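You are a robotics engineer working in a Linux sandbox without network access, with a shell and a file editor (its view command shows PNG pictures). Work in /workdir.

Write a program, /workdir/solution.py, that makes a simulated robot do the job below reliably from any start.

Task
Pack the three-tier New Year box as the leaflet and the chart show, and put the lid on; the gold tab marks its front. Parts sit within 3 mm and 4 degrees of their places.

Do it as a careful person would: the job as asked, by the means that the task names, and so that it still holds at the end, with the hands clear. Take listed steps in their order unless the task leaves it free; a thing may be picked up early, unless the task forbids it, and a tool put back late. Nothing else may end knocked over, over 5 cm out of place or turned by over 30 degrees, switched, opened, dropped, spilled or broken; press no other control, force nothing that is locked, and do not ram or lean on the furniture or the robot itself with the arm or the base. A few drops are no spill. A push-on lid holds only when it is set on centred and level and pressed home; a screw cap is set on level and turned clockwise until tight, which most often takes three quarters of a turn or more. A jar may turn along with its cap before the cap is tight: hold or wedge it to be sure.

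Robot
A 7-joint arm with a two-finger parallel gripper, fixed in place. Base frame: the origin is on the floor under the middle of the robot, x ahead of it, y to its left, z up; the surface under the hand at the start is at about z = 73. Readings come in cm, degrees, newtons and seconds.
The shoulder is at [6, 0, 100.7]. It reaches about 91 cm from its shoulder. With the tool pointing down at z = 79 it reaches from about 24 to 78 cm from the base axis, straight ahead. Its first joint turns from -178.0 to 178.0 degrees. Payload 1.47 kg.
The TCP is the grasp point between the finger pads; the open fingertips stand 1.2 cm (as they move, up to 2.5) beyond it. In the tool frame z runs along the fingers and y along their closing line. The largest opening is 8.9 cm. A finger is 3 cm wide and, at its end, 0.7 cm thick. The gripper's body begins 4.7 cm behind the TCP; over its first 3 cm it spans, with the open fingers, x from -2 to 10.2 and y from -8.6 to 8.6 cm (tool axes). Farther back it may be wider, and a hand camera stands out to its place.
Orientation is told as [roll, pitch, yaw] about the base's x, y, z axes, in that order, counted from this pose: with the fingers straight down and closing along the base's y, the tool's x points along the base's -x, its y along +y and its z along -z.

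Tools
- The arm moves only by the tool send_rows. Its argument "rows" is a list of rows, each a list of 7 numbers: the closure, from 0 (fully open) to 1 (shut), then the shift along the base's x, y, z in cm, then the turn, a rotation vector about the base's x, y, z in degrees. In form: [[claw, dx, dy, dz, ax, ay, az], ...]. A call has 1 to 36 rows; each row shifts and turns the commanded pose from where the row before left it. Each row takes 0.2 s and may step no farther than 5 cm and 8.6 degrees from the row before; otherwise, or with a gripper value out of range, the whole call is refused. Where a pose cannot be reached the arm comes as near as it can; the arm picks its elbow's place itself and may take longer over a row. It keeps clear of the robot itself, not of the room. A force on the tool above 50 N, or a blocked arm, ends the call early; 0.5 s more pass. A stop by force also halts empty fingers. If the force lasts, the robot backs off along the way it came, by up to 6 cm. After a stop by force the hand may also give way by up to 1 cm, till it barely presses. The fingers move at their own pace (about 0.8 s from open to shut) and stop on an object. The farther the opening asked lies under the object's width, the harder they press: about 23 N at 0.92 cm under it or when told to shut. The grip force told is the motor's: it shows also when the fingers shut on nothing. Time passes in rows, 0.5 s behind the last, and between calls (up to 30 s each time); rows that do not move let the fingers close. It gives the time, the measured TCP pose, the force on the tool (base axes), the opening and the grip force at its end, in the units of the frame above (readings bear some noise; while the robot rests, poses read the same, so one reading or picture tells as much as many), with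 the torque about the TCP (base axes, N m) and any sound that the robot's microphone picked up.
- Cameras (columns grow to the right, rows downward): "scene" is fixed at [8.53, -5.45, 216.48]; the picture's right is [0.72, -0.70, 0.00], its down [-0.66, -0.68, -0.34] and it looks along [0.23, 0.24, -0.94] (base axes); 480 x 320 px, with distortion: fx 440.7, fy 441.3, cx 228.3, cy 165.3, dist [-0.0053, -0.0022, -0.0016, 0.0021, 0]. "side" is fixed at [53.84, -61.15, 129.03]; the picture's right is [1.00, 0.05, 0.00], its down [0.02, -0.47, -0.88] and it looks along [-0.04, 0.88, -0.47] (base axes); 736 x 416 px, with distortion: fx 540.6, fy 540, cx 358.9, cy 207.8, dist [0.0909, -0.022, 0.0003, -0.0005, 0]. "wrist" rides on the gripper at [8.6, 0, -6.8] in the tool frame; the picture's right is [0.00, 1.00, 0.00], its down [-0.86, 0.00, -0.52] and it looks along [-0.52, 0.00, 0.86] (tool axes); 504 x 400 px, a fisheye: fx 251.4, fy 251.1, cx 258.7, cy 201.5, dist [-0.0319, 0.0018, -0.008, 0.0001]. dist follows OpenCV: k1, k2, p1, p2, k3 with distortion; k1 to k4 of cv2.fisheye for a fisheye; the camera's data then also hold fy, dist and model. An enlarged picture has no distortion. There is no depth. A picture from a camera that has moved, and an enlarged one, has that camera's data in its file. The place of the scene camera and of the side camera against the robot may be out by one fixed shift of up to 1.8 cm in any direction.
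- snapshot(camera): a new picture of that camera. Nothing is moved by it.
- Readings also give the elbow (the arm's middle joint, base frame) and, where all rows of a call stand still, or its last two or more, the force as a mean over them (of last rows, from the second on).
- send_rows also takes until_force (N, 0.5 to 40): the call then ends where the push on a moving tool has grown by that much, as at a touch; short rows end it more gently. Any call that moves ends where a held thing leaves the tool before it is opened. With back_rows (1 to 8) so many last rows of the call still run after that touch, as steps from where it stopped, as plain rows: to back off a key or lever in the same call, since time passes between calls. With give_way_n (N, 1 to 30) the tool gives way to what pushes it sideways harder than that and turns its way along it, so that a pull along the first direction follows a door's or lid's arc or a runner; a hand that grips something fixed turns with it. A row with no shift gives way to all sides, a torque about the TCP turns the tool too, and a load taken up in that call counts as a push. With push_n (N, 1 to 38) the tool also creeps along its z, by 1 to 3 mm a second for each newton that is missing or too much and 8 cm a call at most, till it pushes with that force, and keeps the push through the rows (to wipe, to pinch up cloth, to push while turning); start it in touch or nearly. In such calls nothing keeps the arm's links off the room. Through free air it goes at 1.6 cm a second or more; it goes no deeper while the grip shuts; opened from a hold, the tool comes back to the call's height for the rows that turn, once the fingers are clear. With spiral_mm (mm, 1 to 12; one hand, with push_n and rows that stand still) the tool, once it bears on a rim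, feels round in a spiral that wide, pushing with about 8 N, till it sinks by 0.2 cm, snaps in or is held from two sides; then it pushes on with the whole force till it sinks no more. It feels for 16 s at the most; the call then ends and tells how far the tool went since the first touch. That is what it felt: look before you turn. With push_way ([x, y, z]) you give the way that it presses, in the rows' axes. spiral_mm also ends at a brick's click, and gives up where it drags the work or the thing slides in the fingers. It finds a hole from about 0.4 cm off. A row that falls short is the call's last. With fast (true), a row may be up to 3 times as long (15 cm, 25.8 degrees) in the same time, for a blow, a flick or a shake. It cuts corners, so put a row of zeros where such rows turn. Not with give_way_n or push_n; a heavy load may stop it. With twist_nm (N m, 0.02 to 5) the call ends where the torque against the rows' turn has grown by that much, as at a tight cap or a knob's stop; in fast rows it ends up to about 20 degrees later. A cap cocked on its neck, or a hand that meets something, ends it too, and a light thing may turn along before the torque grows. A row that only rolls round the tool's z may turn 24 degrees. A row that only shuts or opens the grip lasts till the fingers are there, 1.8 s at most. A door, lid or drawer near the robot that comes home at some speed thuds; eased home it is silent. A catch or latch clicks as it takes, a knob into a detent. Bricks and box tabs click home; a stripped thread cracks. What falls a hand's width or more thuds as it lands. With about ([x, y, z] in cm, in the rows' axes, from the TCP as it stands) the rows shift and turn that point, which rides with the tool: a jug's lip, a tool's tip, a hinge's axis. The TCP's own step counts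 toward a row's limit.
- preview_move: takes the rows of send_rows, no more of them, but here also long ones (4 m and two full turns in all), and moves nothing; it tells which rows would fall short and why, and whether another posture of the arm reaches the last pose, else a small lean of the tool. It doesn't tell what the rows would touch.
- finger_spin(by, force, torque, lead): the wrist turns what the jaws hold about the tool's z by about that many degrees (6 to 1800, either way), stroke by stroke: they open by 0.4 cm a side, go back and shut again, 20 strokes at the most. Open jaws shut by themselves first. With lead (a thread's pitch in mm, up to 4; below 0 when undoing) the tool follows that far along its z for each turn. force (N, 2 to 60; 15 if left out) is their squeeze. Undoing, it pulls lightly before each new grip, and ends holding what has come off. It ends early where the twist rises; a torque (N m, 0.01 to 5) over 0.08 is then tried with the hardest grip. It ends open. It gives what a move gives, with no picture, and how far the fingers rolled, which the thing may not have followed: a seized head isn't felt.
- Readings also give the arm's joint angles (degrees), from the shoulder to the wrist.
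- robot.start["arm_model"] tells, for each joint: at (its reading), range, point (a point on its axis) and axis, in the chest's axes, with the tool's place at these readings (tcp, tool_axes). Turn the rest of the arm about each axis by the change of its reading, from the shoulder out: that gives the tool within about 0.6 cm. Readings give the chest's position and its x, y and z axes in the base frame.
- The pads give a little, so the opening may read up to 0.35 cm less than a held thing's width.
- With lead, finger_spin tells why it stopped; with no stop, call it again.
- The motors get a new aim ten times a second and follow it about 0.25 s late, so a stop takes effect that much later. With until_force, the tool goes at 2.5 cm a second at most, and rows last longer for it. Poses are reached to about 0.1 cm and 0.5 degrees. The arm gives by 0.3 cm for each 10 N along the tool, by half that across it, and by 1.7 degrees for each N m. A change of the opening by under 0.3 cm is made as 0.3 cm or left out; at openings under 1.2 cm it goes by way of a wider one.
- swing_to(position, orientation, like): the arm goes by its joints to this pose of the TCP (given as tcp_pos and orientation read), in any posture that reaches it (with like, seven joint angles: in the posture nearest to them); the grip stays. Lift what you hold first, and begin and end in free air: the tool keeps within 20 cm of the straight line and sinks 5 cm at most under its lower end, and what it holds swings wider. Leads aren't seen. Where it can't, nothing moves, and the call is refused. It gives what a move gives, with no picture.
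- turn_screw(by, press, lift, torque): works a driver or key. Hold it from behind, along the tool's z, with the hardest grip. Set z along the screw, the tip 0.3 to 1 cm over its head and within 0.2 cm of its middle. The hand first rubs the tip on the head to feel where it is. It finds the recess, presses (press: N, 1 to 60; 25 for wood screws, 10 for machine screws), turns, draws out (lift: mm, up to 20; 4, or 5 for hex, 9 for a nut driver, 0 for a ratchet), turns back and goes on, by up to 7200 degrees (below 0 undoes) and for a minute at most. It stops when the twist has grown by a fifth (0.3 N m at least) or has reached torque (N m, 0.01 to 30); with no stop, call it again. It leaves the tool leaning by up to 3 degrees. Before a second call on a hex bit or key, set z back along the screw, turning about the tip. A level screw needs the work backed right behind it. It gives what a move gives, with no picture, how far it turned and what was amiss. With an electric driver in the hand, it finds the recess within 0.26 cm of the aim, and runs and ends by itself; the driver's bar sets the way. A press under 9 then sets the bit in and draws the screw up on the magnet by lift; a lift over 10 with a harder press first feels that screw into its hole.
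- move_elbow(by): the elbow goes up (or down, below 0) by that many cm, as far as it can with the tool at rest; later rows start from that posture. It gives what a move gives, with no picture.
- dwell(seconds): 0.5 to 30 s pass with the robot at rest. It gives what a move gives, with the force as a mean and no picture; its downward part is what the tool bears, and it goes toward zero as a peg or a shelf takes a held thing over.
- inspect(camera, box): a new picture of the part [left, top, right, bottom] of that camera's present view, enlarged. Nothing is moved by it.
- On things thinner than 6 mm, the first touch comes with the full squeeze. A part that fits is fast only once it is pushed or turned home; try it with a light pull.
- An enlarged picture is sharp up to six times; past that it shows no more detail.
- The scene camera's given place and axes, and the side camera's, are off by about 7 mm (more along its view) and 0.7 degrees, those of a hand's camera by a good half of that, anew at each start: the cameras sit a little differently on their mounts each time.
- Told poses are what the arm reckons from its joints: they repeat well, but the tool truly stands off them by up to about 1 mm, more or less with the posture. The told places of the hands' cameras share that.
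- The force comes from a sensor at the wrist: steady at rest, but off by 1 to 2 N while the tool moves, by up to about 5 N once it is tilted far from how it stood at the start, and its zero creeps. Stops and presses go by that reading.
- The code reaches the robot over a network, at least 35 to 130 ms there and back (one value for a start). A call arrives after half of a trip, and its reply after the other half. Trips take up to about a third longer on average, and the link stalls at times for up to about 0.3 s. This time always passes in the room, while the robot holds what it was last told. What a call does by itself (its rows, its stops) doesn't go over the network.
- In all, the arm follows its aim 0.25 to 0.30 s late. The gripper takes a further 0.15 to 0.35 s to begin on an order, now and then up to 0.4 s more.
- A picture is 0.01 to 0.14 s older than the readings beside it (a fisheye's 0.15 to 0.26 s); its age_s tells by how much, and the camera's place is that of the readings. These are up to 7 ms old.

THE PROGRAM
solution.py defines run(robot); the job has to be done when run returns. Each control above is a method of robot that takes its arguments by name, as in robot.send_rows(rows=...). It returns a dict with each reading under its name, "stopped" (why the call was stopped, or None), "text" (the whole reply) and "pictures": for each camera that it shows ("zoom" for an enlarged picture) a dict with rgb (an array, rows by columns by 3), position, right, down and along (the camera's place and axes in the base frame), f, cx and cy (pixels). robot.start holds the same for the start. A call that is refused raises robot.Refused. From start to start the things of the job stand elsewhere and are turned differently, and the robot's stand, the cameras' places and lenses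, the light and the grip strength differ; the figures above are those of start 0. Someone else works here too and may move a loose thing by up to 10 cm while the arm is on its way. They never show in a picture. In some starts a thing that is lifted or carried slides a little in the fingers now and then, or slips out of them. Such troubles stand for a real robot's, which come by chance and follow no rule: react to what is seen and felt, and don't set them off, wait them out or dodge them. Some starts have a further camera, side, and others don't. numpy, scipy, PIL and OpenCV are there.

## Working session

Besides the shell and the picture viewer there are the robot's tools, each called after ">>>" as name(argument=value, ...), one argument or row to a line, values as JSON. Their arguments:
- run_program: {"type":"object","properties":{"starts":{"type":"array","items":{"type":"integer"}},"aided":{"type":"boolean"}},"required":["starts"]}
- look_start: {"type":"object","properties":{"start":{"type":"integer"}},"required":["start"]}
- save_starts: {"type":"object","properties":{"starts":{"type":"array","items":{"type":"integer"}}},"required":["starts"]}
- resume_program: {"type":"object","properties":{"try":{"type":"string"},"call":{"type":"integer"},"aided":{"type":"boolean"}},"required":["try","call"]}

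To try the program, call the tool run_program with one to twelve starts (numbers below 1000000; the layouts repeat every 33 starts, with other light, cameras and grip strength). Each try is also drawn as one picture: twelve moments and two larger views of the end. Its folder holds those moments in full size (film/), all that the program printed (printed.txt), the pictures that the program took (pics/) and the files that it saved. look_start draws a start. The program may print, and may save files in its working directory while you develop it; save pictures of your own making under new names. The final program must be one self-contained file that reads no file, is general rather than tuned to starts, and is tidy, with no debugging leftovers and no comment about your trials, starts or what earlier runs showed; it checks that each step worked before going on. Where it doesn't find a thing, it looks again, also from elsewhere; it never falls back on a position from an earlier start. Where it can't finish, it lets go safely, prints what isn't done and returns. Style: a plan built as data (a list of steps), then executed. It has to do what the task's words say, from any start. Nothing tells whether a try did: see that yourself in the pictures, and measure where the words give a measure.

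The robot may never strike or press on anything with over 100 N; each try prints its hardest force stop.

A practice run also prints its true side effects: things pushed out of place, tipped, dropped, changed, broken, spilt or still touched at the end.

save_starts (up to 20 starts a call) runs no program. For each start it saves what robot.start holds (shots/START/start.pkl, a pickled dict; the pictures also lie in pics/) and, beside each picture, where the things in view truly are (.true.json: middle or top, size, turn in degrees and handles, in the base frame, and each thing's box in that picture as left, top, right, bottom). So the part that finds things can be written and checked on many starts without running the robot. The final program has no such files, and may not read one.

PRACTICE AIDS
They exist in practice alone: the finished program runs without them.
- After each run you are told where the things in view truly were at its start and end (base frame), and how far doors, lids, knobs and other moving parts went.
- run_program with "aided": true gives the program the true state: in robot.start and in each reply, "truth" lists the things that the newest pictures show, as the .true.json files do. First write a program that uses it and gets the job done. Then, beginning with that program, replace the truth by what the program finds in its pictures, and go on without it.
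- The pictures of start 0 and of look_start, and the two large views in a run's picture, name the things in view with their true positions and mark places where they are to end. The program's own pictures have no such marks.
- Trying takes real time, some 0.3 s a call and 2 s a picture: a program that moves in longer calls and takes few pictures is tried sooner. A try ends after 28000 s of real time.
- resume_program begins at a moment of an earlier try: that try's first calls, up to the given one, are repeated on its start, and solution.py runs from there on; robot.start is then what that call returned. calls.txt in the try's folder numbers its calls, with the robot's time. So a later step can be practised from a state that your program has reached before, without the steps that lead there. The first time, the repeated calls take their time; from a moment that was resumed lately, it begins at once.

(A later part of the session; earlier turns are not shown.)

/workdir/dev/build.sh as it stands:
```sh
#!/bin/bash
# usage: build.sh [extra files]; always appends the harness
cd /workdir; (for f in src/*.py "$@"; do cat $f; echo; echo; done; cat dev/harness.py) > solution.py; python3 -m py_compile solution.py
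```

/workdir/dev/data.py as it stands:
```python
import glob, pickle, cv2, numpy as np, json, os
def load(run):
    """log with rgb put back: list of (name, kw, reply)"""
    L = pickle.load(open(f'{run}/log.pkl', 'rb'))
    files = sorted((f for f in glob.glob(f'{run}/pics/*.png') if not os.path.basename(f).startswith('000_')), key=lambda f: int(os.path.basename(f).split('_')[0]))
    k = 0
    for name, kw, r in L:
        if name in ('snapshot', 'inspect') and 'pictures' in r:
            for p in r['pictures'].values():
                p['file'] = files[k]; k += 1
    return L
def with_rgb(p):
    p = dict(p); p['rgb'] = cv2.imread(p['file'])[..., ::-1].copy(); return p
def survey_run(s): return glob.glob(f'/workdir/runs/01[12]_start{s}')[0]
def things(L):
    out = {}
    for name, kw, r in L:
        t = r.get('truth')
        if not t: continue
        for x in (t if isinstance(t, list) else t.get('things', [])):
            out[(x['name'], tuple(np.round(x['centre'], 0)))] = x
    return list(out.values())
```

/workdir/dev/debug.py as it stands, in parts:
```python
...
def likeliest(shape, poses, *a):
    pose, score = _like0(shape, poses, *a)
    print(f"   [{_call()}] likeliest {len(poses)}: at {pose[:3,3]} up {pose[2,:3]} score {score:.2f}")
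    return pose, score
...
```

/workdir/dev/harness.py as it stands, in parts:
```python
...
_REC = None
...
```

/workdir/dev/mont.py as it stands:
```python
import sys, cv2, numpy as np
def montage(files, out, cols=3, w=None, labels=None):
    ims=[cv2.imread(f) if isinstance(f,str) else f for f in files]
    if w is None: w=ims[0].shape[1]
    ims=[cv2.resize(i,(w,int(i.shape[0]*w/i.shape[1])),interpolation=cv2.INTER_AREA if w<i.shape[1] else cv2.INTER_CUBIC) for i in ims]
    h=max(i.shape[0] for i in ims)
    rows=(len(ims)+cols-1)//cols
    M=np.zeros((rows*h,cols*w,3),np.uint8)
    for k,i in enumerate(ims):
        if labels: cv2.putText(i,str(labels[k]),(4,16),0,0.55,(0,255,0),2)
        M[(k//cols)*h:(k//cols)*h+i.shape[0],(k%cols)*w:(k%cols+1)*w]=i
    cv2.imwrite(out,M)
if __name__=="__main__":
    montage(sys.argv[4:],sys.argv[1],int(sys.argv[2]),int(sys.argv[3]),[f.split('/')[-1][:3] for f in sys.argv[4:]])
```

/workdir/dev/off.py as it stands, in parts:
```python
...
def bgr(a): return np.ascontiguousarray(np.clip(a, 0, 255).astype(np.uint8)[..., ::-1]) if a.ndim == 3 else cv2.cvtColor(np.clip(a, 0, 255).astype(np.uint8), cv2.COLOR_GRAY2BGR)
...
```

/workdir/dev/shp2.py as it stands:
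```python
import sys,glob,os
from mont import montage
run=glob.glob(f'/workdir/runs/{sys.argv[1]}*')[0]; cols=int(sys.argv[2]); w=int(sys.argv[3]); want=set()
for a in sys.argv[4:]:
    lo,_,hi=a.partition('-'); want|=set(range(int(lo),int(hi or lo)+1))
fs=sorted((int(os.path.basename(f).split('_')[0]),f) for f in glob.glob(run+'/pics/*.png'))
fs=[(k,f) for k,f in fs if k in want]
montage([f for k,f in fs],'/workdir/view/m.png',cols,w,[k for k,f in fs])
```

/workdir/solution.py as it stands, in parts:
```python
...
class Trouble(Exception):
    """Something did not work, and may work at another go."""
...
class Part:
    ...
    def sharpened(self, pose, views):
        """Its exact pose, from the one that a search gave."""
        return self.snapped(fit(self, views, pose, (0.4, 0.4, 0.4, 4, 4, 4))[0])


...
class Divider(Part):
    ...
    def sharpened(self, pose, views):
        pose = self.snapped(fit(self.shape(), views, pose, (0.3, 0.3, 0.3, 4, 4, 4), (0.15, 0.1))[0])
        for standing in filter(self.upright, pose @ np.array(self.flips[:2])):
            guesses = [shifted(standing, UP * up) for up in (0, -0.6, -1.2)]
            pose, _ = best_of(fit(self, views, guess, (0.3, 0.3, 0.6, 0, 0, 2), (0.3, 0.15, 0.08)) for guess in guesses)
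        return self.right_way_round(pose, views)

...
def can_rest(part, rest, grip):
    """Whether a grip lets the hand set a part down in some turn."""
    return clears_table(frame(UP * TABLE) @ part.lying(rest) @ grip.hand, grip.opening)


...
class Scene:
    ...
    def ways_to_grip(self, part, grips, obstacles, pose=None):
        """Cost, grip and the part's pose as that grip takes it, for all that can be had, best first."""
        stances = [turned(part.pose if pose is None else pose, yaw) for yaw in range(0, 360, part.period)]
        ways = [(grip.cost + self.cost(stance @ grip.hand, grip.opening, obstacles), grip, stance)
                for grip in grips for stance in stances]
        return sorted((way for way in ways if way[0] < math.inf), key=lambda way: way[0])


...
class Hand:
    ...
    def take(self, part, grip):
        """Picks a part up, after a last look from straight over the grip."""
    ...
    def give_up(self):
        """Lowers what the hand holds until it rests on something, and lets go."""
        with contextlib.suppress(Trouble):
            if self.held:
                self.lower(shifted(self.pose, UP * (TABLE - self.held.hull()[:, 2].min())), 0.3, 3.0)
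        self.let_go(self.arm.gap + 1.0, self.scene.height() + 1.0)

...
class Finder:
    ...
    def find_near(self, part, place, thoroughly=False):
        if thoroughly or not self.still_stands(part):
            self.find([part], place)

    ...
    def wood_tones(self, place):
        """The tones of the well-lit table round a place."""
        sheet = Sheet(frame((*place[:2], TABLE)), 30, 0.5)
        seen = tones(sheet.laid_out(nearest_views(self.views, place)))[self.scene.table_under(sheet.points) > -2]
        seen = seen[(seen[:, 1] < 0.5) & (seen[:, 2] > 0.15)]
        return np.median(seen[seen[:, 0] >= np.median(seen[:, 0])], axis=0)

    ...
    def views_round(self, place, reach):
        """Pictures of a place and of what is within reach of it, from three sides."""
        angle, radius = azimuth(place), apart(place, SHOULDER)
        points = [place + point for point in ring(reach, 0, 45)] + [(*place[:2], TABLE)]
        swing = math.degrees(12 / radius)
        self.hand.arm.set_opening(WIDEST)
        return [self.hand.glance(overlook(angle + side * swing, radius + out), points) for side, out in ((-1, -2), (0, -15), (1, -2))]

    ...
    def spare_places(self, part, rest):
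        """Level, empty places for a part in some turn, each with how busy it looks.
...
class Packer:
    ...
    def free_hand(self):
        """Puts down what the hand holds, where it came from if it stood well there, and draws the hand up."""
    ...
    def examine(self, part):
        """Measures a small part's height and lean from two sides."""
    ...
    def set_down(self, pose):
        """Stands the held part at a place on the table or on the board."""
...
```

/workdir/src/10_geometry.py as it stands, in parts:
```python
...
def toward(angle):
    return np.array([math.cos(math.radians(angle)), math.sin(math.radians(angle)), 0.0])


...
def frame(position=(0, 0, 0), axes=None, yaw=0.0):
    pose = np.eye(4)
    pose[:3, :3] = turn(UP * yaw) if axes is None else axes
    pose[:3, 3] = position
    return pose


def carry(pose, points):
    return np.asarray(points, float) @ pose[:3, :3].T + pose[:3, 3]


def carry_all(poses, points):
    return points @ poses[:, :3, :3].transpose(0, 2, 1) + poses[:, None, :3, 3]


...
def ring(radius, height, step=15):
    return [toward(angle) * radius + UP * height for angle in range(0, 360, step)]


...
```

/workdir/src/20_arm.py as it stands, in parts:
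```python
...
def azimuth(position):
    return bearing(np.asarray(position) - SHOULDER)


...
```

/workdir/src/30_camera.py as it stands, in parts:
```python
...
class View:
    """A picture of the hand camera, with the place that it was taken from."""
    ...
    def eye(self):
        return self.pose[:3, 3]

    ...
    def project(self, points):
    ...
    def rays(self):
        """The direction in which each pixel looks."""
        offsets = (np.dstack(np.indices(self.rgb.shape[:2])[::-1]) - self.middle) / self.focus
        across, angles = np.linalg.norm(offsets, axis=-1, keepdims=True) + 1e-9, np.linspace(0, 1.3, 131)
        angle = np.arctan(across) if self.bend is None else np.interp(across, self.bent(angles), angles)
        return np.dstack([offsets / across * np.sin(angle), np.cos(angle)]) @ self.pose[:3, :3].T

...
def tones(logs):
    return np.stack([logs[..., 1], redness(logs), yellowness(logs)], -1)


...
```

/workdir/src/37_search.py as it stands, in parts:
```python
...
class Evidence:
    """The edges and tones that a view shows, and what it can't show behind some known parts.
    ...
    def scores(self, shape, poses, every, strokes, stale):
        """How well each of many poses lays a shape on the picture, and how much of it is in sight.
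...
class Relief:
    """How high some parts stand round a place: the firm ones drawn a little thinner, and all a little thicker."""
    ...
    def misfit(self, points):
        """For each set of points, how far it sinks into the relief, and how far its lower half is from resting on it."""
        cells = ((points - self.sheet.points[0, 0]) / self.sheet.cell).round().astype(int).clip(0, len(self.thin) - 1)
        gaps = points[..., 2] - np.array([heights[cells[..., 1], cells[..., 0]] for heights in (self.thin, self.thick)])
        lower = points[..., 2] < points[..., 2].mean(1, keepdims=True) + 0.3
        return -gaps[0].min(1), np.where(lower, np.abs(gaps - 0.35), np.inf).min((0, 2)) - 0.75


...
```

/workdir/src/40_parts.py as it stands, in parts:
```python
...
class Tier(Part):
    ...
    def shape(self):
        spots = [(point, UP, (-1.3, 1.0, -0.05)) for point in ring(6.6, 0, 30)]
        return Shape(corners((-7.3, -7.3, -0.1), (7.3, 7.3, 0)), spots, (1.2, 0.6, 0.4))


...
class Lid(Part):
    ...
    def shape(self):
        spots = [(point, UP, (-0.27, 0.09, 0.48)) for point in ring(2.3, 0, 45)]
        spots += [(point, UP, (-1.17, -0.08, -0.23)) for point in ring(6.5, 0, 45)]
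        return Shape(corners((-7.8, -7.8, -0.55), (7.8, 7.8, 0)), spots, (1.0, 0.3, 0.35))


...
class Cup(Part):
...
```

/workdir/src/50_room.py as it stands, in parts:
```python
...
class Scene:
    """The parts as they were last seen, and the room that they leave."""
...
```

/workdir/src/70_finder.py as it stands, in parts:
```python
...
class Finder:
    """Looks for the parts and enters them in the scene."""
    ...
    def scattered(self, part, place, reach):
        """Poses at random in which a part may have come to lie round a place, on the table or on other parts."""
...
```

```bash
cd /workdir/dev; cat > t80.py <<'P'
from off import *
run='/workdir/runs/043_start147'
def jview(k,run=run):
    f=glob.glob(f'{run}/pics/{k:03d}_*.png')[0]; p=json.load(open(f[:-4]+'.json')); p['rgb']=cv2.imread(f)[...,::-1].copy()
    cam=types.SimpleNamespace(seat=np.zeros(3),error=np.zeros(6))
    View.outside_hand=lambda s: np.ones(s.rgb.shape[:2],bool)
    return View(p,frame(p['position']),8,cam)
def draw(v,cup,pose):
    im=bgr(v.rgb)
    for r,z,c in ((2.3,0,(0,255,0)),(1.85,-2.65,(0,0,255))):
        cv2.polylines(im,[v.project(carry(pose,ring(r,z,10))).round().astype(np.int32)],True,c,2)
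    return im
if __name__=='__main__':
  rnd=np.random.default_rng(0); ims=[]
  for ks in ((771,773,775),(860,862,864),(947,949,951)):
    V=[jview(k) for k in ks]
    # place: nearest point of the rays through the picture's middle
    A=np.zeros((3,3)); b=np.zeros(3)
    for v in V:
        d=v.rays()[v.rgb.shape[0]//2,v.rgb.shape[1]//2]; M=np.eye(3)-np.outer(d,d); A+=M; b+=M@v.eye
    place=np.linalg.solve(A,b); print(place)
    cup=Cup('fish cake'); sc=Scene(); F=Finder(types.SimpleNamespace(scene=sc))
    wood=np.median(tones(np.log(V[1].rgb+10)).reshape(-1,3),0)
    ev=[Evidence(v,place,wood,[]) for v in V]; rel=Relief([],place)
    poses=F.scattered(cup,place,3)
    for name,sel in (('mouth in',poses[:,:3,2]@toward(azimuth(place))<0),('mouth out',poses[:,:3,2]@toward(azimuth(place))>0)):
        pose,score=likeliest(cup.shape(),poses[sel],ev,[],rel,rnd)
        print(name,np.round(pose[:3,3],2),np.round(pose[:3,2],2),round(score,3)); ims.append(draw(V[1],cup,pose))
  montage(ims,'/workdir/view/m.png',6,260)
  for k in (777,867,954): v=jview(k); print(k,np.round(v.eye,1),np.round(v.pose[:3,2],2))
P
python3 t80.py
```

```text
[ 51.04681438 -18.5902764   76.47273321]
mouth in [ 50.78 -18.17  74.54] [ 0.28  0.19 -0.94] 0.31
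mouth out [ 50.63 -18.18  74.37] [ 0.21  0.19 -0.96] 0.312
[ 50.90805334 -19.13929946  76.29378286]
mouth in [ 50.59 -18.68  74.76] [ 0.24  0.19 -0.95] 0.308
mouth out [ 50.59 -18.72  74.61] [ 0.25  0.19 -0.95] 0.308
[ 50.75420995 -19.11915687  76.49601834]
mouth in [ 50.37 -18.7   74.68] [ 0.2   0.18 -0.96] 0.322
mouth out [ 50.39 -18.71  74.69] [ 0.2   0.17 -0.96] 0.315
777 [ 56.5 -22.2  82.7] [-0.79  0.5  -0.36]
867 [ 56.4 -22.8  82.8] [-0.79  0.49 -0.37]
954 [ 56.3 -22.6  82.7] [-0.8   0.47 -0.37]
```

View /workdir/view/m.png

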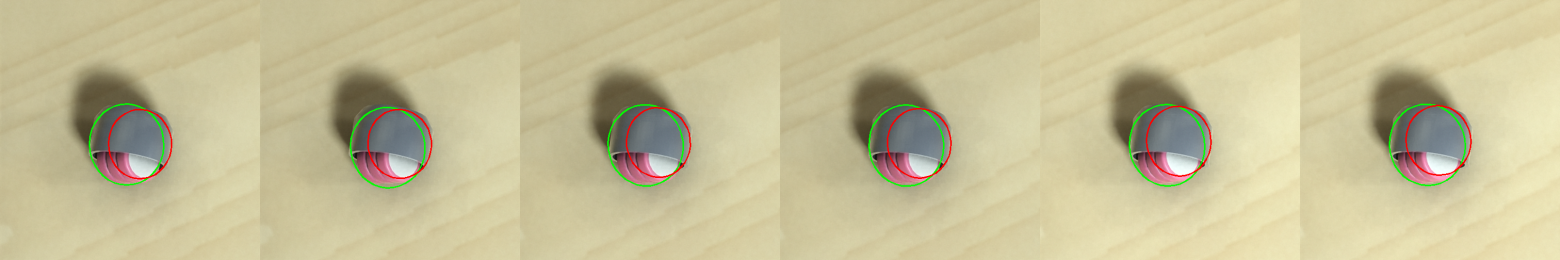

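```bash
cd /workdir/dev; cat > t81.py <<'P'
from t80 import *
import off
rnd=np.random.default_rng(0); ims=[]
for ks in ((771,773,775),(860,862,864)):
    V=[jview(k) for k in ks]
    A=np.zeros((3,3)); b=np.zeros(3)
    for v in V:
        d=v.rays()[v.rgb.shape[0]//2,v.rgb.shape[1]//2]; M=np.eye(3)-np.outer(d,d); A+=M; b+=M@v.eye
    place=np.linalg.solve(A,b); print(place)
    cup=Cup('fish cake'); sc=Scene(); F=Finder(types.SimpleNamespace(scene=sc))
    wood=np.median(tones(np.log(V[1].rgb+10)).reshape(-1,3),0); print(wood)
    ev=[Evidence(v,place,wood,[]) for v in V]; rel=Relief([],place)
    poses=F.scattered(cup,place,3)
    j0=off.jiggled
    def j1(p,shift,angle,random):
        q=j0(p,shift,angle,random); bad=np.abs(q[:,2,2])>0.4; q[bad]=p[bad]; return q
    off.jiggled=j1
    sel=(poses[:,:3,2]@toward(azimuth(place))<-0.8)&(np.abs(poses[:,2,2])<0.3)
    pose,score=likeliest(cup.shape(),poses[sel],ev,[],rel,rnd)
    off.jiggled=j0
    print(np.round(pose[:3,3],2),np.round(pose[:3,2],2),round(score,3)); ims+=[draw(v,cup,pose) for v in V]
    sh=cup.shape(); P=pose[None]
    strokes=[carry_all(P,p) for p in (sh.points,sh.points+0.05*sh.along)]
    print([e.scores(sh,P,1,strokes,0) for e in ev], rel.misfit(carry_all(P,sh.points)))
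montage(ims,'/workdir/view/m.png',3,500)
P
python3 t81.py
```

```text
[ 51.04681438 -18.5902764   76.47273321]
[5.313206   0.03636789 0.21622324]
[ 49.54 -17.67  75.67] [-0.87  0.5   0.04] 0.269
[(array([0.34301995]), array([1.])), (array([0.27326649]), array([1.])), (array([0.2585154]), array([1.]))] (array([-0.31170877]), array([-0.74593377]))
[ 50.90805334 -19.13929946  76.29378286]
[5.313206   0.03636742 0.21605968]
[ 49.52 -18.37  75.74] [-0.86  0.5  -0.03] 0.325
[(array([0.44962124]), array([1.])), (array([0.29749958]), array([1.])), (array([0.34317164]), array([1.]))] (array([-0.44961908]), array([-0.65038092]))
```

View /workdir/view/m.png

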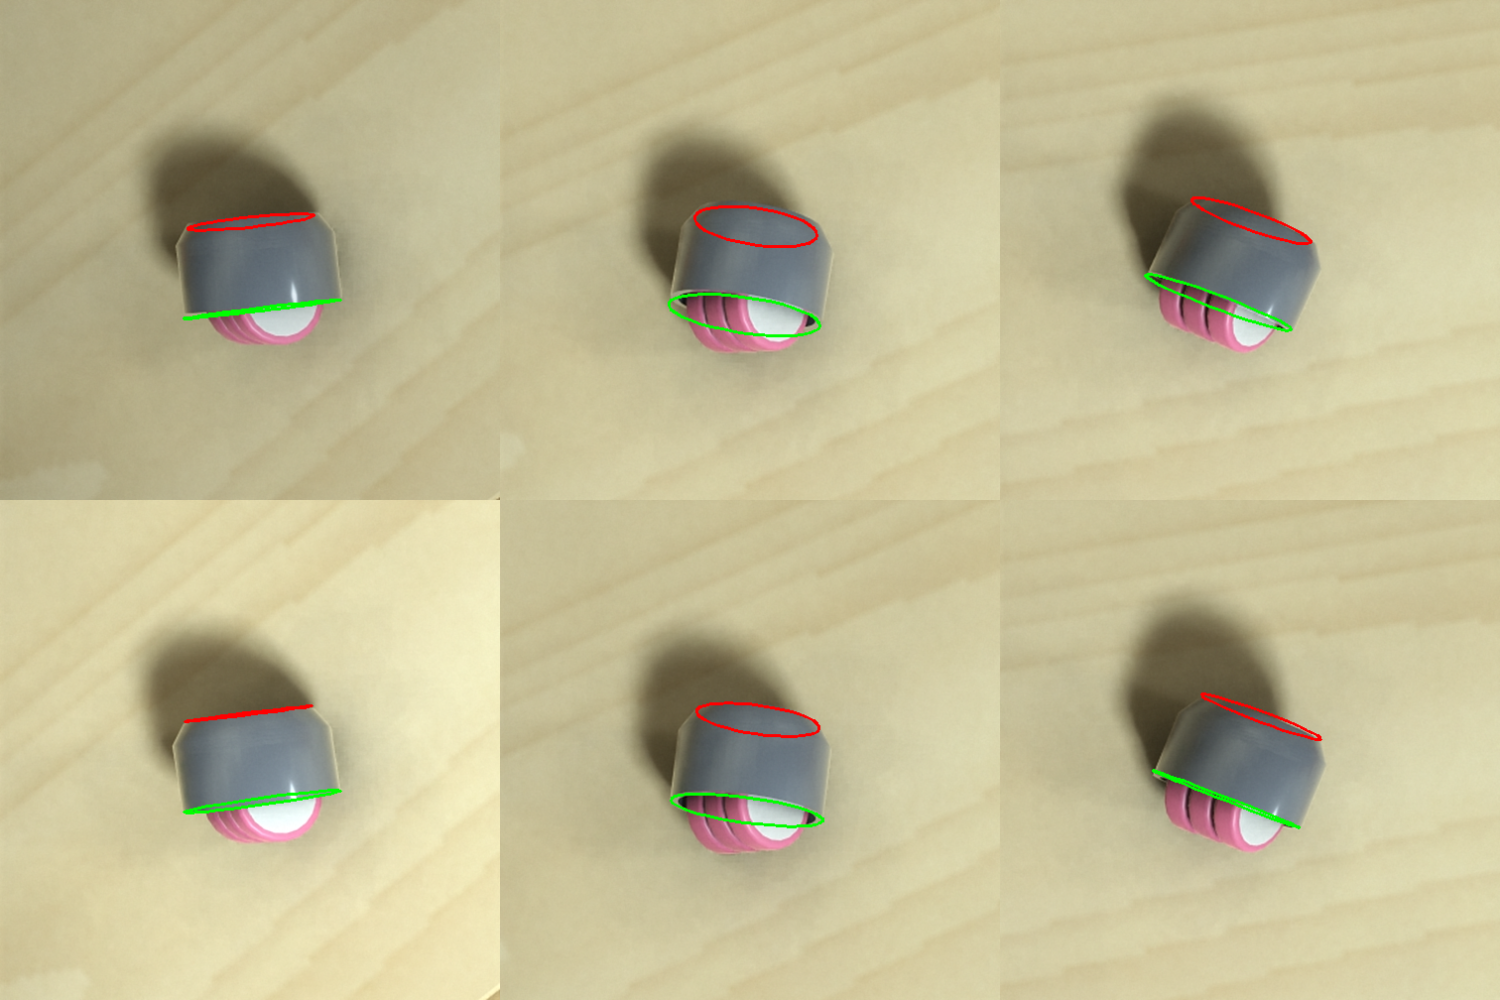

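```bash
cd /workdir/dev; python3 shp2.py 043_start147 9 168 966-1100
```

```text
(no output)
```

View /workdir/view/m.png

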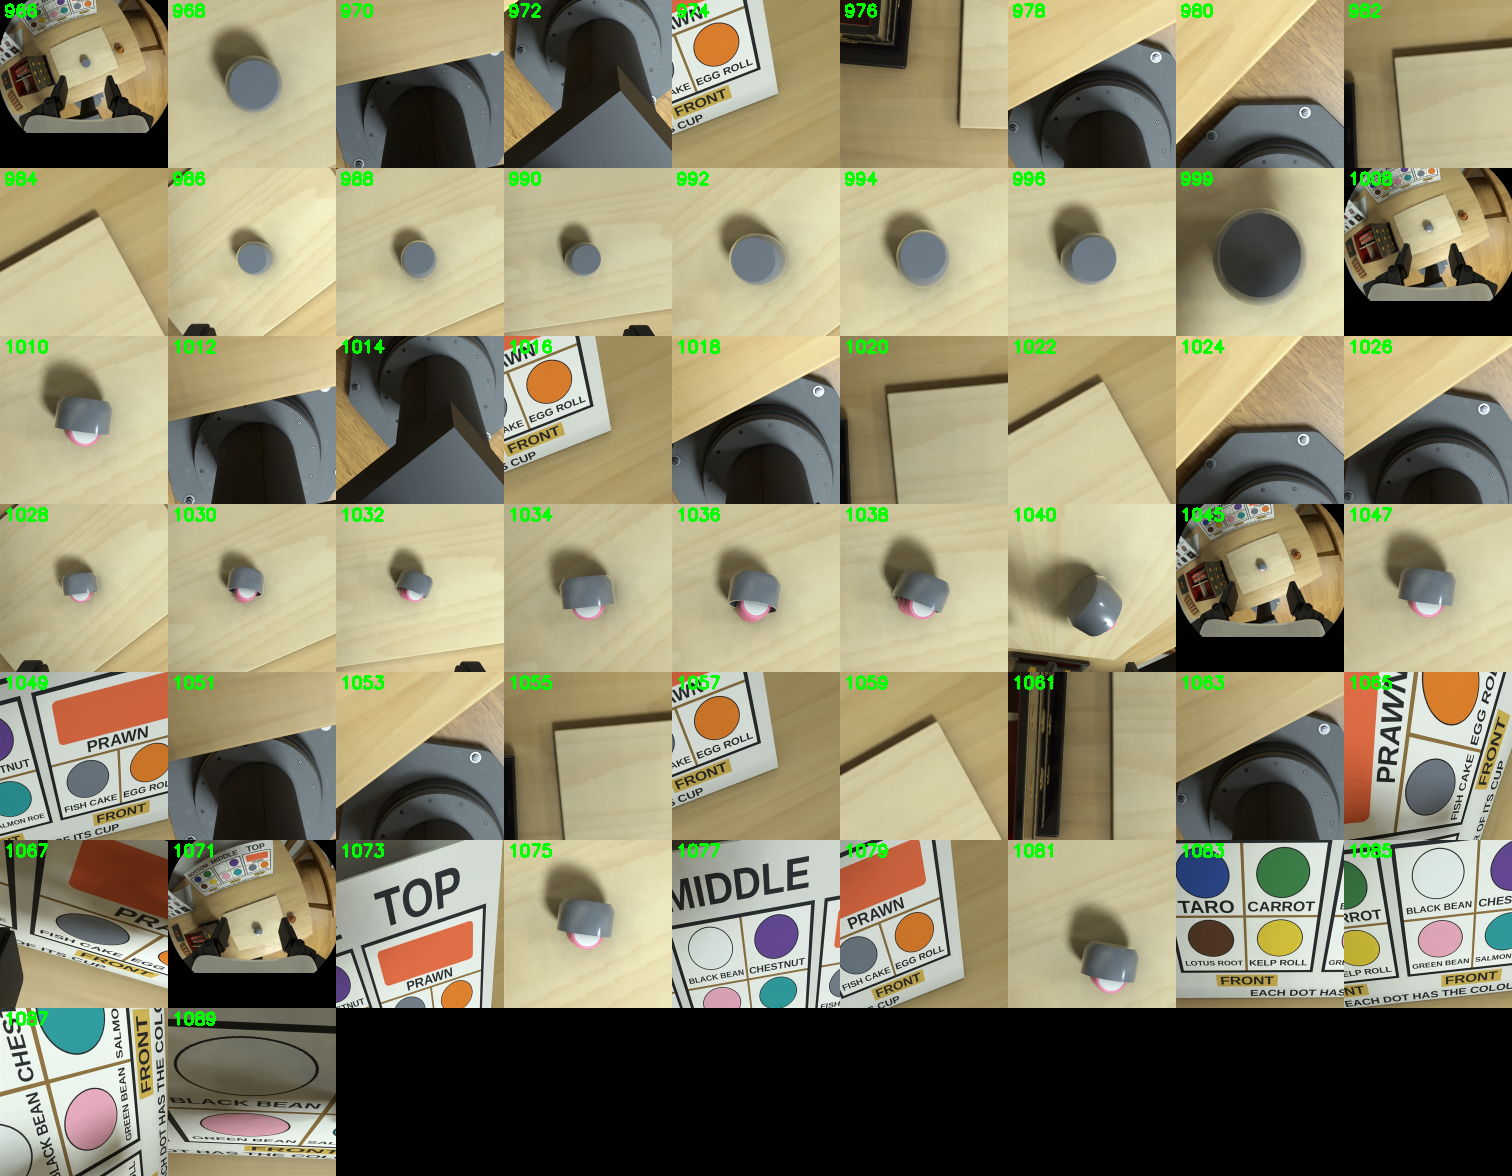

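```bash
cd /workdir/dev; cat inject.py cfg.py debug.py harness.py state.py rs.py; cat ../src/20_arm.py
```

```text
# ---- fault injection (practice only)
import random as _random
_rng, _seen, _armed = None, {}, [None]
def _kind(part): return "Divider" if isinstance(part, Divider) else type(part).__name__
_insert0, _travel0, _afollow0 = Packer.insert, Hand.travel, Arm.follow
def _insert(self, part, place):
    global _rng
    if _rng is None: _rng = _random.Random(_SEED + int(1000 * abs(self.hand.robot.start["tcp_pos"][0] + 7 * self.hand.robot.start["tcp_pos"][1])) + int(1e4 * abs(self.hand.camera.error[0])))
    if not _seen.get(part.name) and _rng.random() < _RATE.get(_kind(part), 0): _armed[0] = (part, self.hand.grip.width)
    _seen[part.name] = 1
    return _insert0(self, part, place)
class _Opener:
    def __init__(s, robot, width): s.robot, s.width = robot, width
    def send_rows(s, rows, **k):
        cut = 0 if _rng.random() < _FIRST else _rng.randrange(1, max(2, min(len(rows), 30) - 2))
        claw = max(0.0, 1 - (s.width + 1.0) / WIDEST)
        rows = rows[:cut] + ([[claw] + r[1:] for r in rows[cut:cut + 3]] if cut else [])
        r = dict(s.robot.send_rows(rows=rows + [[claw] + [0.0] * 6] * 3)); r["stopped"] = "injected"
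        print(f"   [{_call()}] INJECT at row {cut} hand {r['tcp_pos']}")
        return r
def _afollow(self, poses, rest=1, **options):
    if not _armed[0]: return _afollow0(self, poses, rest, **options)
    (part, width), _armed[0], robot = _armed[0], None, self.robot
    self.robot = _Opener(robot, width)
    try: return _afollow0(self, poses, rest, **options)
    finally: self.robot = robot
Packer.insert, Arm.follow = _insert, _afollow
PLAN = [step for step in PLAN if not step[2] or not any(word in step[2][0] for word in _SKIP)]
if _GO_ON:
    _pack0 = Packer.pack
    def _pack(self, name, *a):
        try: _pack0(self, name, *a)
        except Trouble as e:
            print("GAVE UP", name, e)
            raise
    PLAN = [(t, _pack if a is Packer.pack else a, d) for t, a, d in PLAN]
if any("egg" in w for w in _SKIP): PLAN = [step for step in PLAN if "make room" not in step[0]]
_RATE, _FIRST, _SEED, _GO_ON = {"Divider": 0.0}, 0.35, 1, False
_SKIP = ["taro", "carrot", "lotus", "kelp", "tray", "lid", "bean", "chestnut", "roe", "fish", "egg"]
# ---- development prints
np.set_printoptions(precision=2, suppress=True, linewidth=200)
_fit0 = fit
_DBG = []
def _call(): return len(_REC.log) - 1 if _REC else -1
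def _wrap(cls, name):
    f = cls.__dict__[name]
    def g(self, *a, **k):
        old = self.pose.copy(); pose, sup = r = f(self, *a, **k); d = np.linalg.inv(old) @ pose
        print(f"   [{_call()}] {name} {type(self).__name__} {self.name}: at {pose[:3,3]} yaw {yaw_of(pose):.1f} tilt {tilt_of(pose):.1f} d {d[:3,3]} sup {sup:.2f}")
        _REC.log[-1][2].setdefault("dbg", []).append((name, type(self).__name__, self.name, old, pose, sup))
        return r
    setattr(cls, name, g)
for _c in (Part, Rack, Cup, Tray):
    for _n in ("measure", "refine", "retrace"):
        if _n in _c.__dict__: _wrap(_c, _n)
def fit(part, views, guess, freedom, *a):
    pose, sup = _fit0(part, views, guess, freedom, *a)
    import sys as _s; who = _s._getframe(1).f_code.co_name
    who = "see_held" if who == "in_fingers" else who
    if who in ("see_held", "see_box"):
        d = np.linalg.inv(guess) @ pose
        print(f"   [{_call()}] {who} {part.name}: at {pose[:3,3]} yaw {yaw_of(pose):.2f} d {d[:3,3]} {turn_of(d[:3,:3])} sup {sup:.2f}")
        _REC.log[-1][2].setdefault("dbg", []).append((who, type(part).__name__, part.name, guess, pose, sup))
    return pose, sup
_cal0 = calibrate
def calibrate(camera, part, views):
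    s = _cal0(camera, part, views); print(f"   [{_call()}] calibrate {s:.2f} {camera.error} {part.position} {yaw_of(part.pose):.1f}")
    _REC.log[-1][2]["camera_error"] = camera.error.copy(); return s
_lower0 = Hand.lower
def _lower(self, goal, pace, force, *a):
    r = _lower0(self, goal, pace, force, *a); d = np.linalg.inv(goal) @ self.pose
    print(f"   [{_call()}] lower f{force}: {r:.2f} over; side {d[:2,3]} {turn_of(d[:3,:3])} F {_REC.log[-1][2]['contact_force']} roll {polar(goal)[3]:.0f} {'STOP' if self.arm.stopped else ''}")
    return r
Hand.lower = _lower
_unl0 = Cup.unlikeness
def _unl(self, view):
    u = _unl0(self, view); print("      ", [(k, round(v, 2)) for k, v in sorted(u.items(), key=lambda e: e[1])[:2]]); return u
Cup.unlikeness = _unl
_feel0 = Hand.feel
def _feel(self, goal, pace, *a):
    r = _feel0(self, goal, pace, *a); d = np.linalg.inv(goal) @ self.pose
    if not r or pace < 0.1: print(f"   [{_call()}] feel {pace}: {'free' if r else 'STOP'} {d[:3,3]} {turn_of(d[:3,:3])} F {_REC.log[-1][2]['contact_force']}")
    return r
Hand.feel = _feel
_like0 = likeliest
def likeliest(shape, poses, *a):
    pose, score = _like0(shape, poses, *a)
    print(f"   [{_call()}] likeliest {len(poses)}: at {pose[:3,3]} up {pose[2,:3]} score {score:.2f}")
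    return pose, score
_loc0 = Finder.locate
def _loc(self, part, place, reach):
    r = _loc0(self, part, place, reach)
    if r[0] > 0.75 * TELLING:
        key = "divider" if isinstance(part, Divider) else "lacquer tier" if isinstance(part, Tier) else part.name.split()[0]
        c = part.hull(pose=r[1]).mean(0); T = [e[2].get("truth") for e in _REC.log[-3:] if e[2].get("truth")]
        t = min([x for x in (T[-1] if T else []) if key in x["name"]], key=lambda x: np.linalg.norm(x["centre"] - c), default=None)
        print(f"   [{_call()}] LOCATED {part.name} middle {c} up {r[1][2,:3]} score {r[0]:.2f} truth", t and (t["centre"], t["tilt"]))
        _REC.log[-1][2].setdefault("dbg", []).append(("locate", type(part).__name__, part.name, r[1], r[1], 1.0))
    return r
Finder.locate = _loc
_ns0 = Packer.next_stand
def _ns(self, part, ways):
    grip, stance, place = r = _ns0(self, part, ways); a, b = stance @ grip.hand, place @ grip.hand
    print(f"   [{_call()}] NEXT {part.name} of {len(ways)} ways: width {grip.width} open {grip.opening} pick {a[:3,3]} up {a[2,:3]} -> place {b[:3,3]} up {b[2,:3]} part up {place[2,:3]}")
    return r
Packer.next_stand = _ns
_wd0 = Scene.way_to_drag
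def _wd(self, part):
    t = _time.process_time(); r = _wd0(self, part); print(f"   [{_call()}] DRAG {part.name}", r and (r[0][:3, 3], r[0][2, :3], r[1][:3, 3] - part.position), "%.0f s" % (_time.process_time() - t)); return r
Scene.way_to_drag = _wd
_wn0 = Scene.way_to_nudge
def _wn(self, part, goal):
    r = _wn0(self, part, goal); print(f"   [{_call()}] NUDGE {part.name}", r and (r[0][:3, 3], r[0][2, :3]), goal[:3, 3] - part.position, "turn %.0f" % angle_between(goal, part.pose)); return r
Scene.way_to_nudge = _wn
_fits0 = Part.fits
def _fits(self, off):
    r = _fits0(self, off); print(f"{self.name}: off {off[:3, 3]} turn {turn_of(off[:3, :3]).round(1)}", "" if r else "MISFIT"); return r
Part.fits = _fits
_loc1, _LOCS = Finder.locate, [0, 0]
def _loc2(self, part, place, reach):
    r = _loc1(self, part, place, reach); _LOCS[0] = 0 if r[0] > TELLING else _LOCS[0] + 1; _LOCS[1] += 1
    if _LOCS[0] > 9 or _LOCS[1] > 30: raise Missing("DEV CAP on searches")
    return r
Finder.locate = _loc2
_fb0 = Finder.still_stands
def _fb(self, part):
    r = _fb0(self, part)
    if isinstance(part, Divider): print(f"   [{_call()}] FELL BACK {part.name}", r)
    return r
Finder.still_stands = _fb


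# ======================= development harness =======================
import pickle as _pickle, time as _time, traceback as _tb
class _Rec:
    def __init__(s, robot):
        s._r = robot; s.Refused = robot.Refused; s.start = robot.start; s.log = []; s._add("start", {}, robot.start)
    def _add(s, name, kw, r):
        r = dict(r); r["pictures"] = {k: {a: b for a, b in v.items() if a != "rgb"} for k, v in (r.get("pictures") or {}).items()}
        s.log.append((name, kw, r))
    def __getattr__(s, name):
        f = getattr(s._r, name)
        def call(**kw):
            try: r = f(**kw)
            except s.Refused as e:
                s.log.append((name, kw, {"refused": str(e)})); print(f"   [{len(s.log)-1}] {name} REFUSED {e}"); raise
            s._add(name, kw, r)
            if r.get("stopped") and "as was asked" not in r["stopped"]: print(f"   [{len(s.log)-1}] {name} stopped: {r['stopped']} at {r.get('tcp_pos')} F {r.get('contact_force')} M {r.get('moment')}")
            for k in r:
                if 'sound' in k or 'heard' in k: print(f"   [{len(s.log)-1}] {k}: {r[k]}")
            return r
        return call
_run = run
_REC = None
def run(robot):
    global _REC
    _REC = rec = _Rec(robot); t = _time.time()
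    try: _run(rec)
    except BaseException:
        _tb.print_exc(); raise
    finally:
        _pickle.dump(rec.log, open("log.pkl", "wb")); print("real time %.0f s, cpu %.0f s, %d calls" % (_time.time() - t, _time.process_time(), len(rec.log)))
        print("\n" * 2500)
# ---- saving and resuming (practice only); goes last
import pickle as _pk, os as _os
_STEP = [0]
def _save(packer, lost=None):
    sc, cam = packer.scene, packer.hand.camera
    f = f"views_{packer.finder.surveys}.pkl"
    if not _os.path.exists(f): _pk.dump([{**v.__dict__, "rgb": v.rgb.astype(np.uint8), "camera": None} for v in packer.finder.views], open(f, "wb"))
    parts = [(type(p).__name__, {k: v for k, v in p.__dict__.items() if k != "rough_grips"}) for p in sc.parts.values()]
    _pk.dump(dict(step=_STEP[0], parts=parts, packed=[p.name for p in sc.packed], papers=sc.papers, spread=sc.spread, error=cam.error, views=f, surveys=packer.finder.surveys, lost=lost,
                  first={**cam.first.__dict__, "rgb": cam.first.rgb[:, :, :1].astype(np.uint8) * 0, "clear": None, "camera": None}, seat=cam.seat), open(f"state_{_call()}.pkl", "wb"))
    print(f"   [{_call()}] STATE step {_STEP[0]}")
def _stepper(title, action):
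    def go(packer, *a):
        _STEP[0] = title
        if packer.scene.packed: _save(packer)
        return action(packer, *a)
    return go
PLAN = [(t, _stepper(t, a), d) for t, a, d in PLAN]
_again0 = Packer.find_again
def _again(self, part, place, *a):
    _save(self, (part.name, place)); return _again0(self, part, place, *a)
Packer.find_again = _again
if globals().get("_RESUME"):
    _S = _pk.load(open(f"/workdir/runs/{_RESUME[0]}/state_{_RESUME[1]}.pkl", "rb"))
    def _view(d, cam):
        v = View.__new__(View); v.__dict__.update(d, rgb=d["rgb"].astype(np.float32), camera=cam); return v
    def _cam(self, robot, arm):
        self.robot, self.arm, self.seat, self.error = robot, arm, _S["seat"], _S["error"]; self.first = _view(_S["first"], self)
    Camera.__init__ = _cam
    def _load(packer):
        sc = packer.scene
        for kind, d in _S["parts"]:
            p = globals()[kind](d["name"]); p.__dict__.update(d); sc.parts[p.name] = p
        sc.packed, sc.papers, sc.spread = [sc.parts[n] for n in _S["packed"]], _S["papers"], _S["spread"]
        packer.finder.surveys = _S["surveys"]
        packer.finder.views = [_view(d, packer.hand.camera) for d in _pk.load(open(f"/workdir/runs/{_RESUME[0]}/{_S['views']}", "rb"))]
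        _v = packer.finder.views; packer.finder.views = [_view(d, packer.hand.camera) for d in _pk.load(open(sorted(__import__("glob").glob(f"/workdir/runs/{_RESUME[0]}/views_*.pkl"))[0], "rb"))]
        packer.finder.remember(sc.parts["rack"]); packer.finder.views = _v
        packer.hand.arm.set_opening(packer.hand.arm.gap); _STEP[0] = _S["step"]
        if _S["lost"]: packer.find_again(sc.parts[_S["lost"][0]], _S["lost"][1], False)
    _k = [t for t, _, _ in PLAN].index(_S["step"])
    PLAN = [("load", _load, ())] + PLAN[_k:_k + _RESUME[2]]
    if "_seen" in globals() and _S["lost"]: _seen[_S["lost"][0]] = 1
"""offline: scene from a state pickle, views from the run"""
from off import *
import off, time
cv2.setNumThreads(1)
def scene_from(run, call):
    S=pickle.load(open(f'{run}/state_{call}.pkl','rb')); sc=Scene()
    for kind,d in S['parts']:
        p=getattr(off,kind)(d['name']); p.__dict__.update(d); sc.parts[p.name]=p
    sc.packed,sc.papers,sc.spread=[sc.parts[n] for n in S['packed']],S['papers'],S['spread']
    return sc,S
def get(run,state,ks):
    run=glob.glob(f'/workdir/runs/{run}*')[0]; sc,S=scene_from(run,state); V,L=views_of(run,set(ks)); V[0].camera.error=S['error']
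    h=types.SimpleNamespace(scene=sc); return sc,Finder(h),{v.call:v for v in V},L
# ---------------------------------------------------------------- arm

WIDEST = 8.88
READ_AXES = np.diag([-1.0, 1.0, -1.0])


def azimuth(position):
    return bearing(np.asarray(position) - SHOULDER)


def polar(hand):
    """Azimuth, radius, height, wrist roll and lean of a hand pose, as seen from the shoulder."""
    heading, lean = heading_and_lean(hand)
    angle = azimuth(hand[:3, 3])
    return np.r_[angle, apart(hand[:3, 3], SHOULDER), hand[2, 3], wrap(angle - heading), turn(-UP * angle) @ lean]


def from_polar(state):
    angle, radius, height, roll = state[:4]
    position = SHOULDER * [1, 1, 0] + toward(angle) * radius + UP * height
    return hand_at(position, angle - roll, turn(UP * angle) @ state[4:])


class Arm:
    """Moves the hand and keeps its latest readings. Rows add to the commanded pose, which aim keeps track of."""

    def __init__(self, robot):
        self.robot = robot
        self.claw = 0.0
        self.read(robot.start)

    def read(self, reply):
        axes = Rotation.from_euler("xyz", reply["orientation"], degrees=True).as_matrix()
        self.pose = self.aim = frame(reply["tcp_pos"], axes @ READ_AXES)
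        self.gap = reply["finger_gap"]
        self.joints = reply["joint angles"]
        self.stopped = reply["stopped"]

    def follow(self, poses, rest=1, **options):
        """Goes through the poses, a row for each. Tells whether it got through."""
        rows, last = [], self.aim
        for pose in list(poses) + [poses[-1]] * rest:
            step = np.r_[pose[:3, 3] - last[:3, 3], turn_of(pose[:3, :3] @ last[:3, :3].T)]
            pieces = max(1, math.ceil(np.linalg.norm(step[:3]) / 4.9), math.ceil(np.linalg.norm(step[3:]) / 8.5))
            rows += [[self.claw] + [float(v) for v in step / pieces]] * pieces
            last = pose
        for first in range(0, len(rows), 36):
            self.read(self.robot.send_rows(rows=rows[first:first + 36], **options))
            if self.stopped:
                return False
        if "push_n" in options:
            return True
        miss = np.linalg.inv(last) @ self.pose
        if np.linalg.norm(miss[:3, 3]) > 0.6 or angle_between(last, self.pose) > 4:
            return False
        self.aim = nudged(last, 0.25 * np.r_[miss[:3, 3].clip(-0.15, 0.15), turn_of(miss[:3, :3]).clip(-0.6, 0.6)])
        return True

    def line(self, goal, pace=3.0, start=None):
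        """Poses on the straight way to the goal, pace apart."""
        start = self.pose if start is None else start
        shift, spin = goal[:3, 3] - start[:3, 3], turn_of(goal[:3, :3] @ start[:3, :3].T)
        count = max(1, math.ceil(np.linalg.norm(shift) / pace), math.ceil(np.linalg.norm(spin) / min(8.0, 5 * pace)))
        return [frame(start[:3, 3] + shift * k / count, turn(spin * k / count) @ start[:3, :3]) for k in range(1, count + 1)]

    def arc(self, goal, pace=4.0, start=None):
        """Poses on a way to the goal that keeps away from the shoulder, and the wrist off its stop."""
        start = self.pose if start is None else start
        a, b = polar(start), polar(goal)
        length = math.hypot(math.radians(b[0] - a[0]) * max(a[1], b[1]), *(b[1:3] - a[1:3]))
        spin = abs(b[0] - b[3] - a[0] + a[3]) + np.linalg.norm(b[4:] - a[4:])
        count, poses = max(1, math.ceil(length / pace), math.ceil(spin / 8.0)), []
        for share in np.arange(1, count + 1) / count:
            state, chord = a + (b - a) * share, start[:3, 3] + (goal[:3, 3] - start[:3, 3]) * share
            state[:2] = azimuth(chord), max(apart(chord, SHOULDER), min(a[1], b[1], 45.0))
            poses.append(from_polar(state))
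        return poses

    def set_opening(self, opening):
        """Sets the opening that the next rows ask for."""
        self.claw = float(np.clip(1 - opening / WIDEST, 0, 1))

    def move_fingers(self, opening):
        self.set_opening(opening)
        self.follow([self.aim], rest=0)

    def square_up(self):
        """Swings to a high pose with the elbow on top."""
        angle = float(np.clip(azimuth(self.pose[:3, 3]), -60, 85))
        pose = from_polar(np.r_[angle, 45, 105, 0, 0, 0, 0])
        orientation = Rotation.from_matrix(pose[:3, :3] @ READ_AXES).as_euler("xyz", degrees=True)
        self.read(self.robot.swing_to(position=pose[:3, 3].tolist(), orientation=orientation.tolist(),
                                      like=[angle, 0, 0, 105, 0, 75, 0]))
```

```bash
cd /workdir; rm -rf src_old11; cp -r src src_old11; cp solution.py /workdir/solution_043.py; cd dev; cat > exp_topple.py <<'P'
# ---- collect pictures of toppled cups
import pickle as _pk2
def _vd(v): return {**v.__dict__, "rgb": v.rgb.astype(np.uint8), "camera": None}
def _shoot(packer, part, tag):
    f, place = packer.finder, part.middle
    rnd = f.random.normal(0, 1.5, 3) * (1, 1, 0)
    wide = f.views_round(place + rnd, 7 + 3.7); close = f.views_round(place, 1.85 + 3.7)
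    truth = _REC.log[-1][2].get("truth")
    sc = packer.scene
    parts = [(type(p).__name__, {k: v for k, v in p.__dict__.items() if k != "rough_grips"}) for p in sc.parts.values()]
    _pk2.dump(dict(name=part.name, expected=part.pose, wide=[_vd(v) for v in wide], close=[_vd(v) for v in close], place=place, wide_place=place + rnd, truth=truth,
                   parts=parts, packed=[p.name for p in sc.packed], papers=sc.papers, spread=sc.spread, error=packer.hand.camera.error, seat=packer.hand.camera.seat,
                   wood=f.wood_tones(place)), open(f"case_{part.name.replace(' ', '')}_{tag}.pkl", "wb"))
def _lay(packer, part, rests):
    sc, f = packer.scene, packer.finder
    obstacles = sc.obstacles(part)
    ways = sc.ways_to_grip(part, part.rough_grips, obstacles)
    ways = sorted({id(way[1]): way for way in reversed(ways)}.values(), key=lambda way: way[0])
    options = []
    for rest in rests:
        usable = [way for way in ways if can_rest(part, rest, way[1])][:4]
        for busy, place in f.spare_places(part, rest) if usable else ():
            options.append(min(((cost + 10 * busy + sc.cost(place @ grip.hand, grip.opening, obstacles) + f.random.uniform(0, 6), grip, stance, place) for cost, grip, stance in usable), key=lambda o: o[0]))
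    cost, grip, stance, place = min(options, key=lambda o: o[0], default=(math.inf,) * 4)
    if cost == math.inf: raise Trouble("no way")
    part.pose = stance; part.sure = 0.2
    packer.hand.take(part, grip); packer.set_down(place); part.strayed = True
def _topple(packer):
    for k, food in enumerate(Cup.foods):
        part = packer.scene.parts[food]
        try:
            try: packer.examine(part)
            except NotThere: packer.finder.find_near(part, part.middle); packer.examine(part)
            _lay(packer, part, Cup.rests[2]); _shoot(packer, part, "side")
            if packer.finder.random.random() < 0.6 or food == "fish cake":
                views = packer.finder.views_round(part.middle, 5.5)
                part.pose = part.sharpened(part.pose, views)
                _lay(packer, part, Cup.rests[3]); _shoot(packer, part, "down")
        except Trouble as e:
            print("SKIP", food, e)
            try: packer.free_hand()
            except Trouble: packer.hand.give_up()
PLAN = PLAN[:1] + [("topple", _topple, ())]
P
./build.sh dev/exp_topple.py; wc -l ../solution.py; df -h /workdir | tail -1
```

```text
2350 ../solution.py
/dev/vda        252G   12G   70G  14% /
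```

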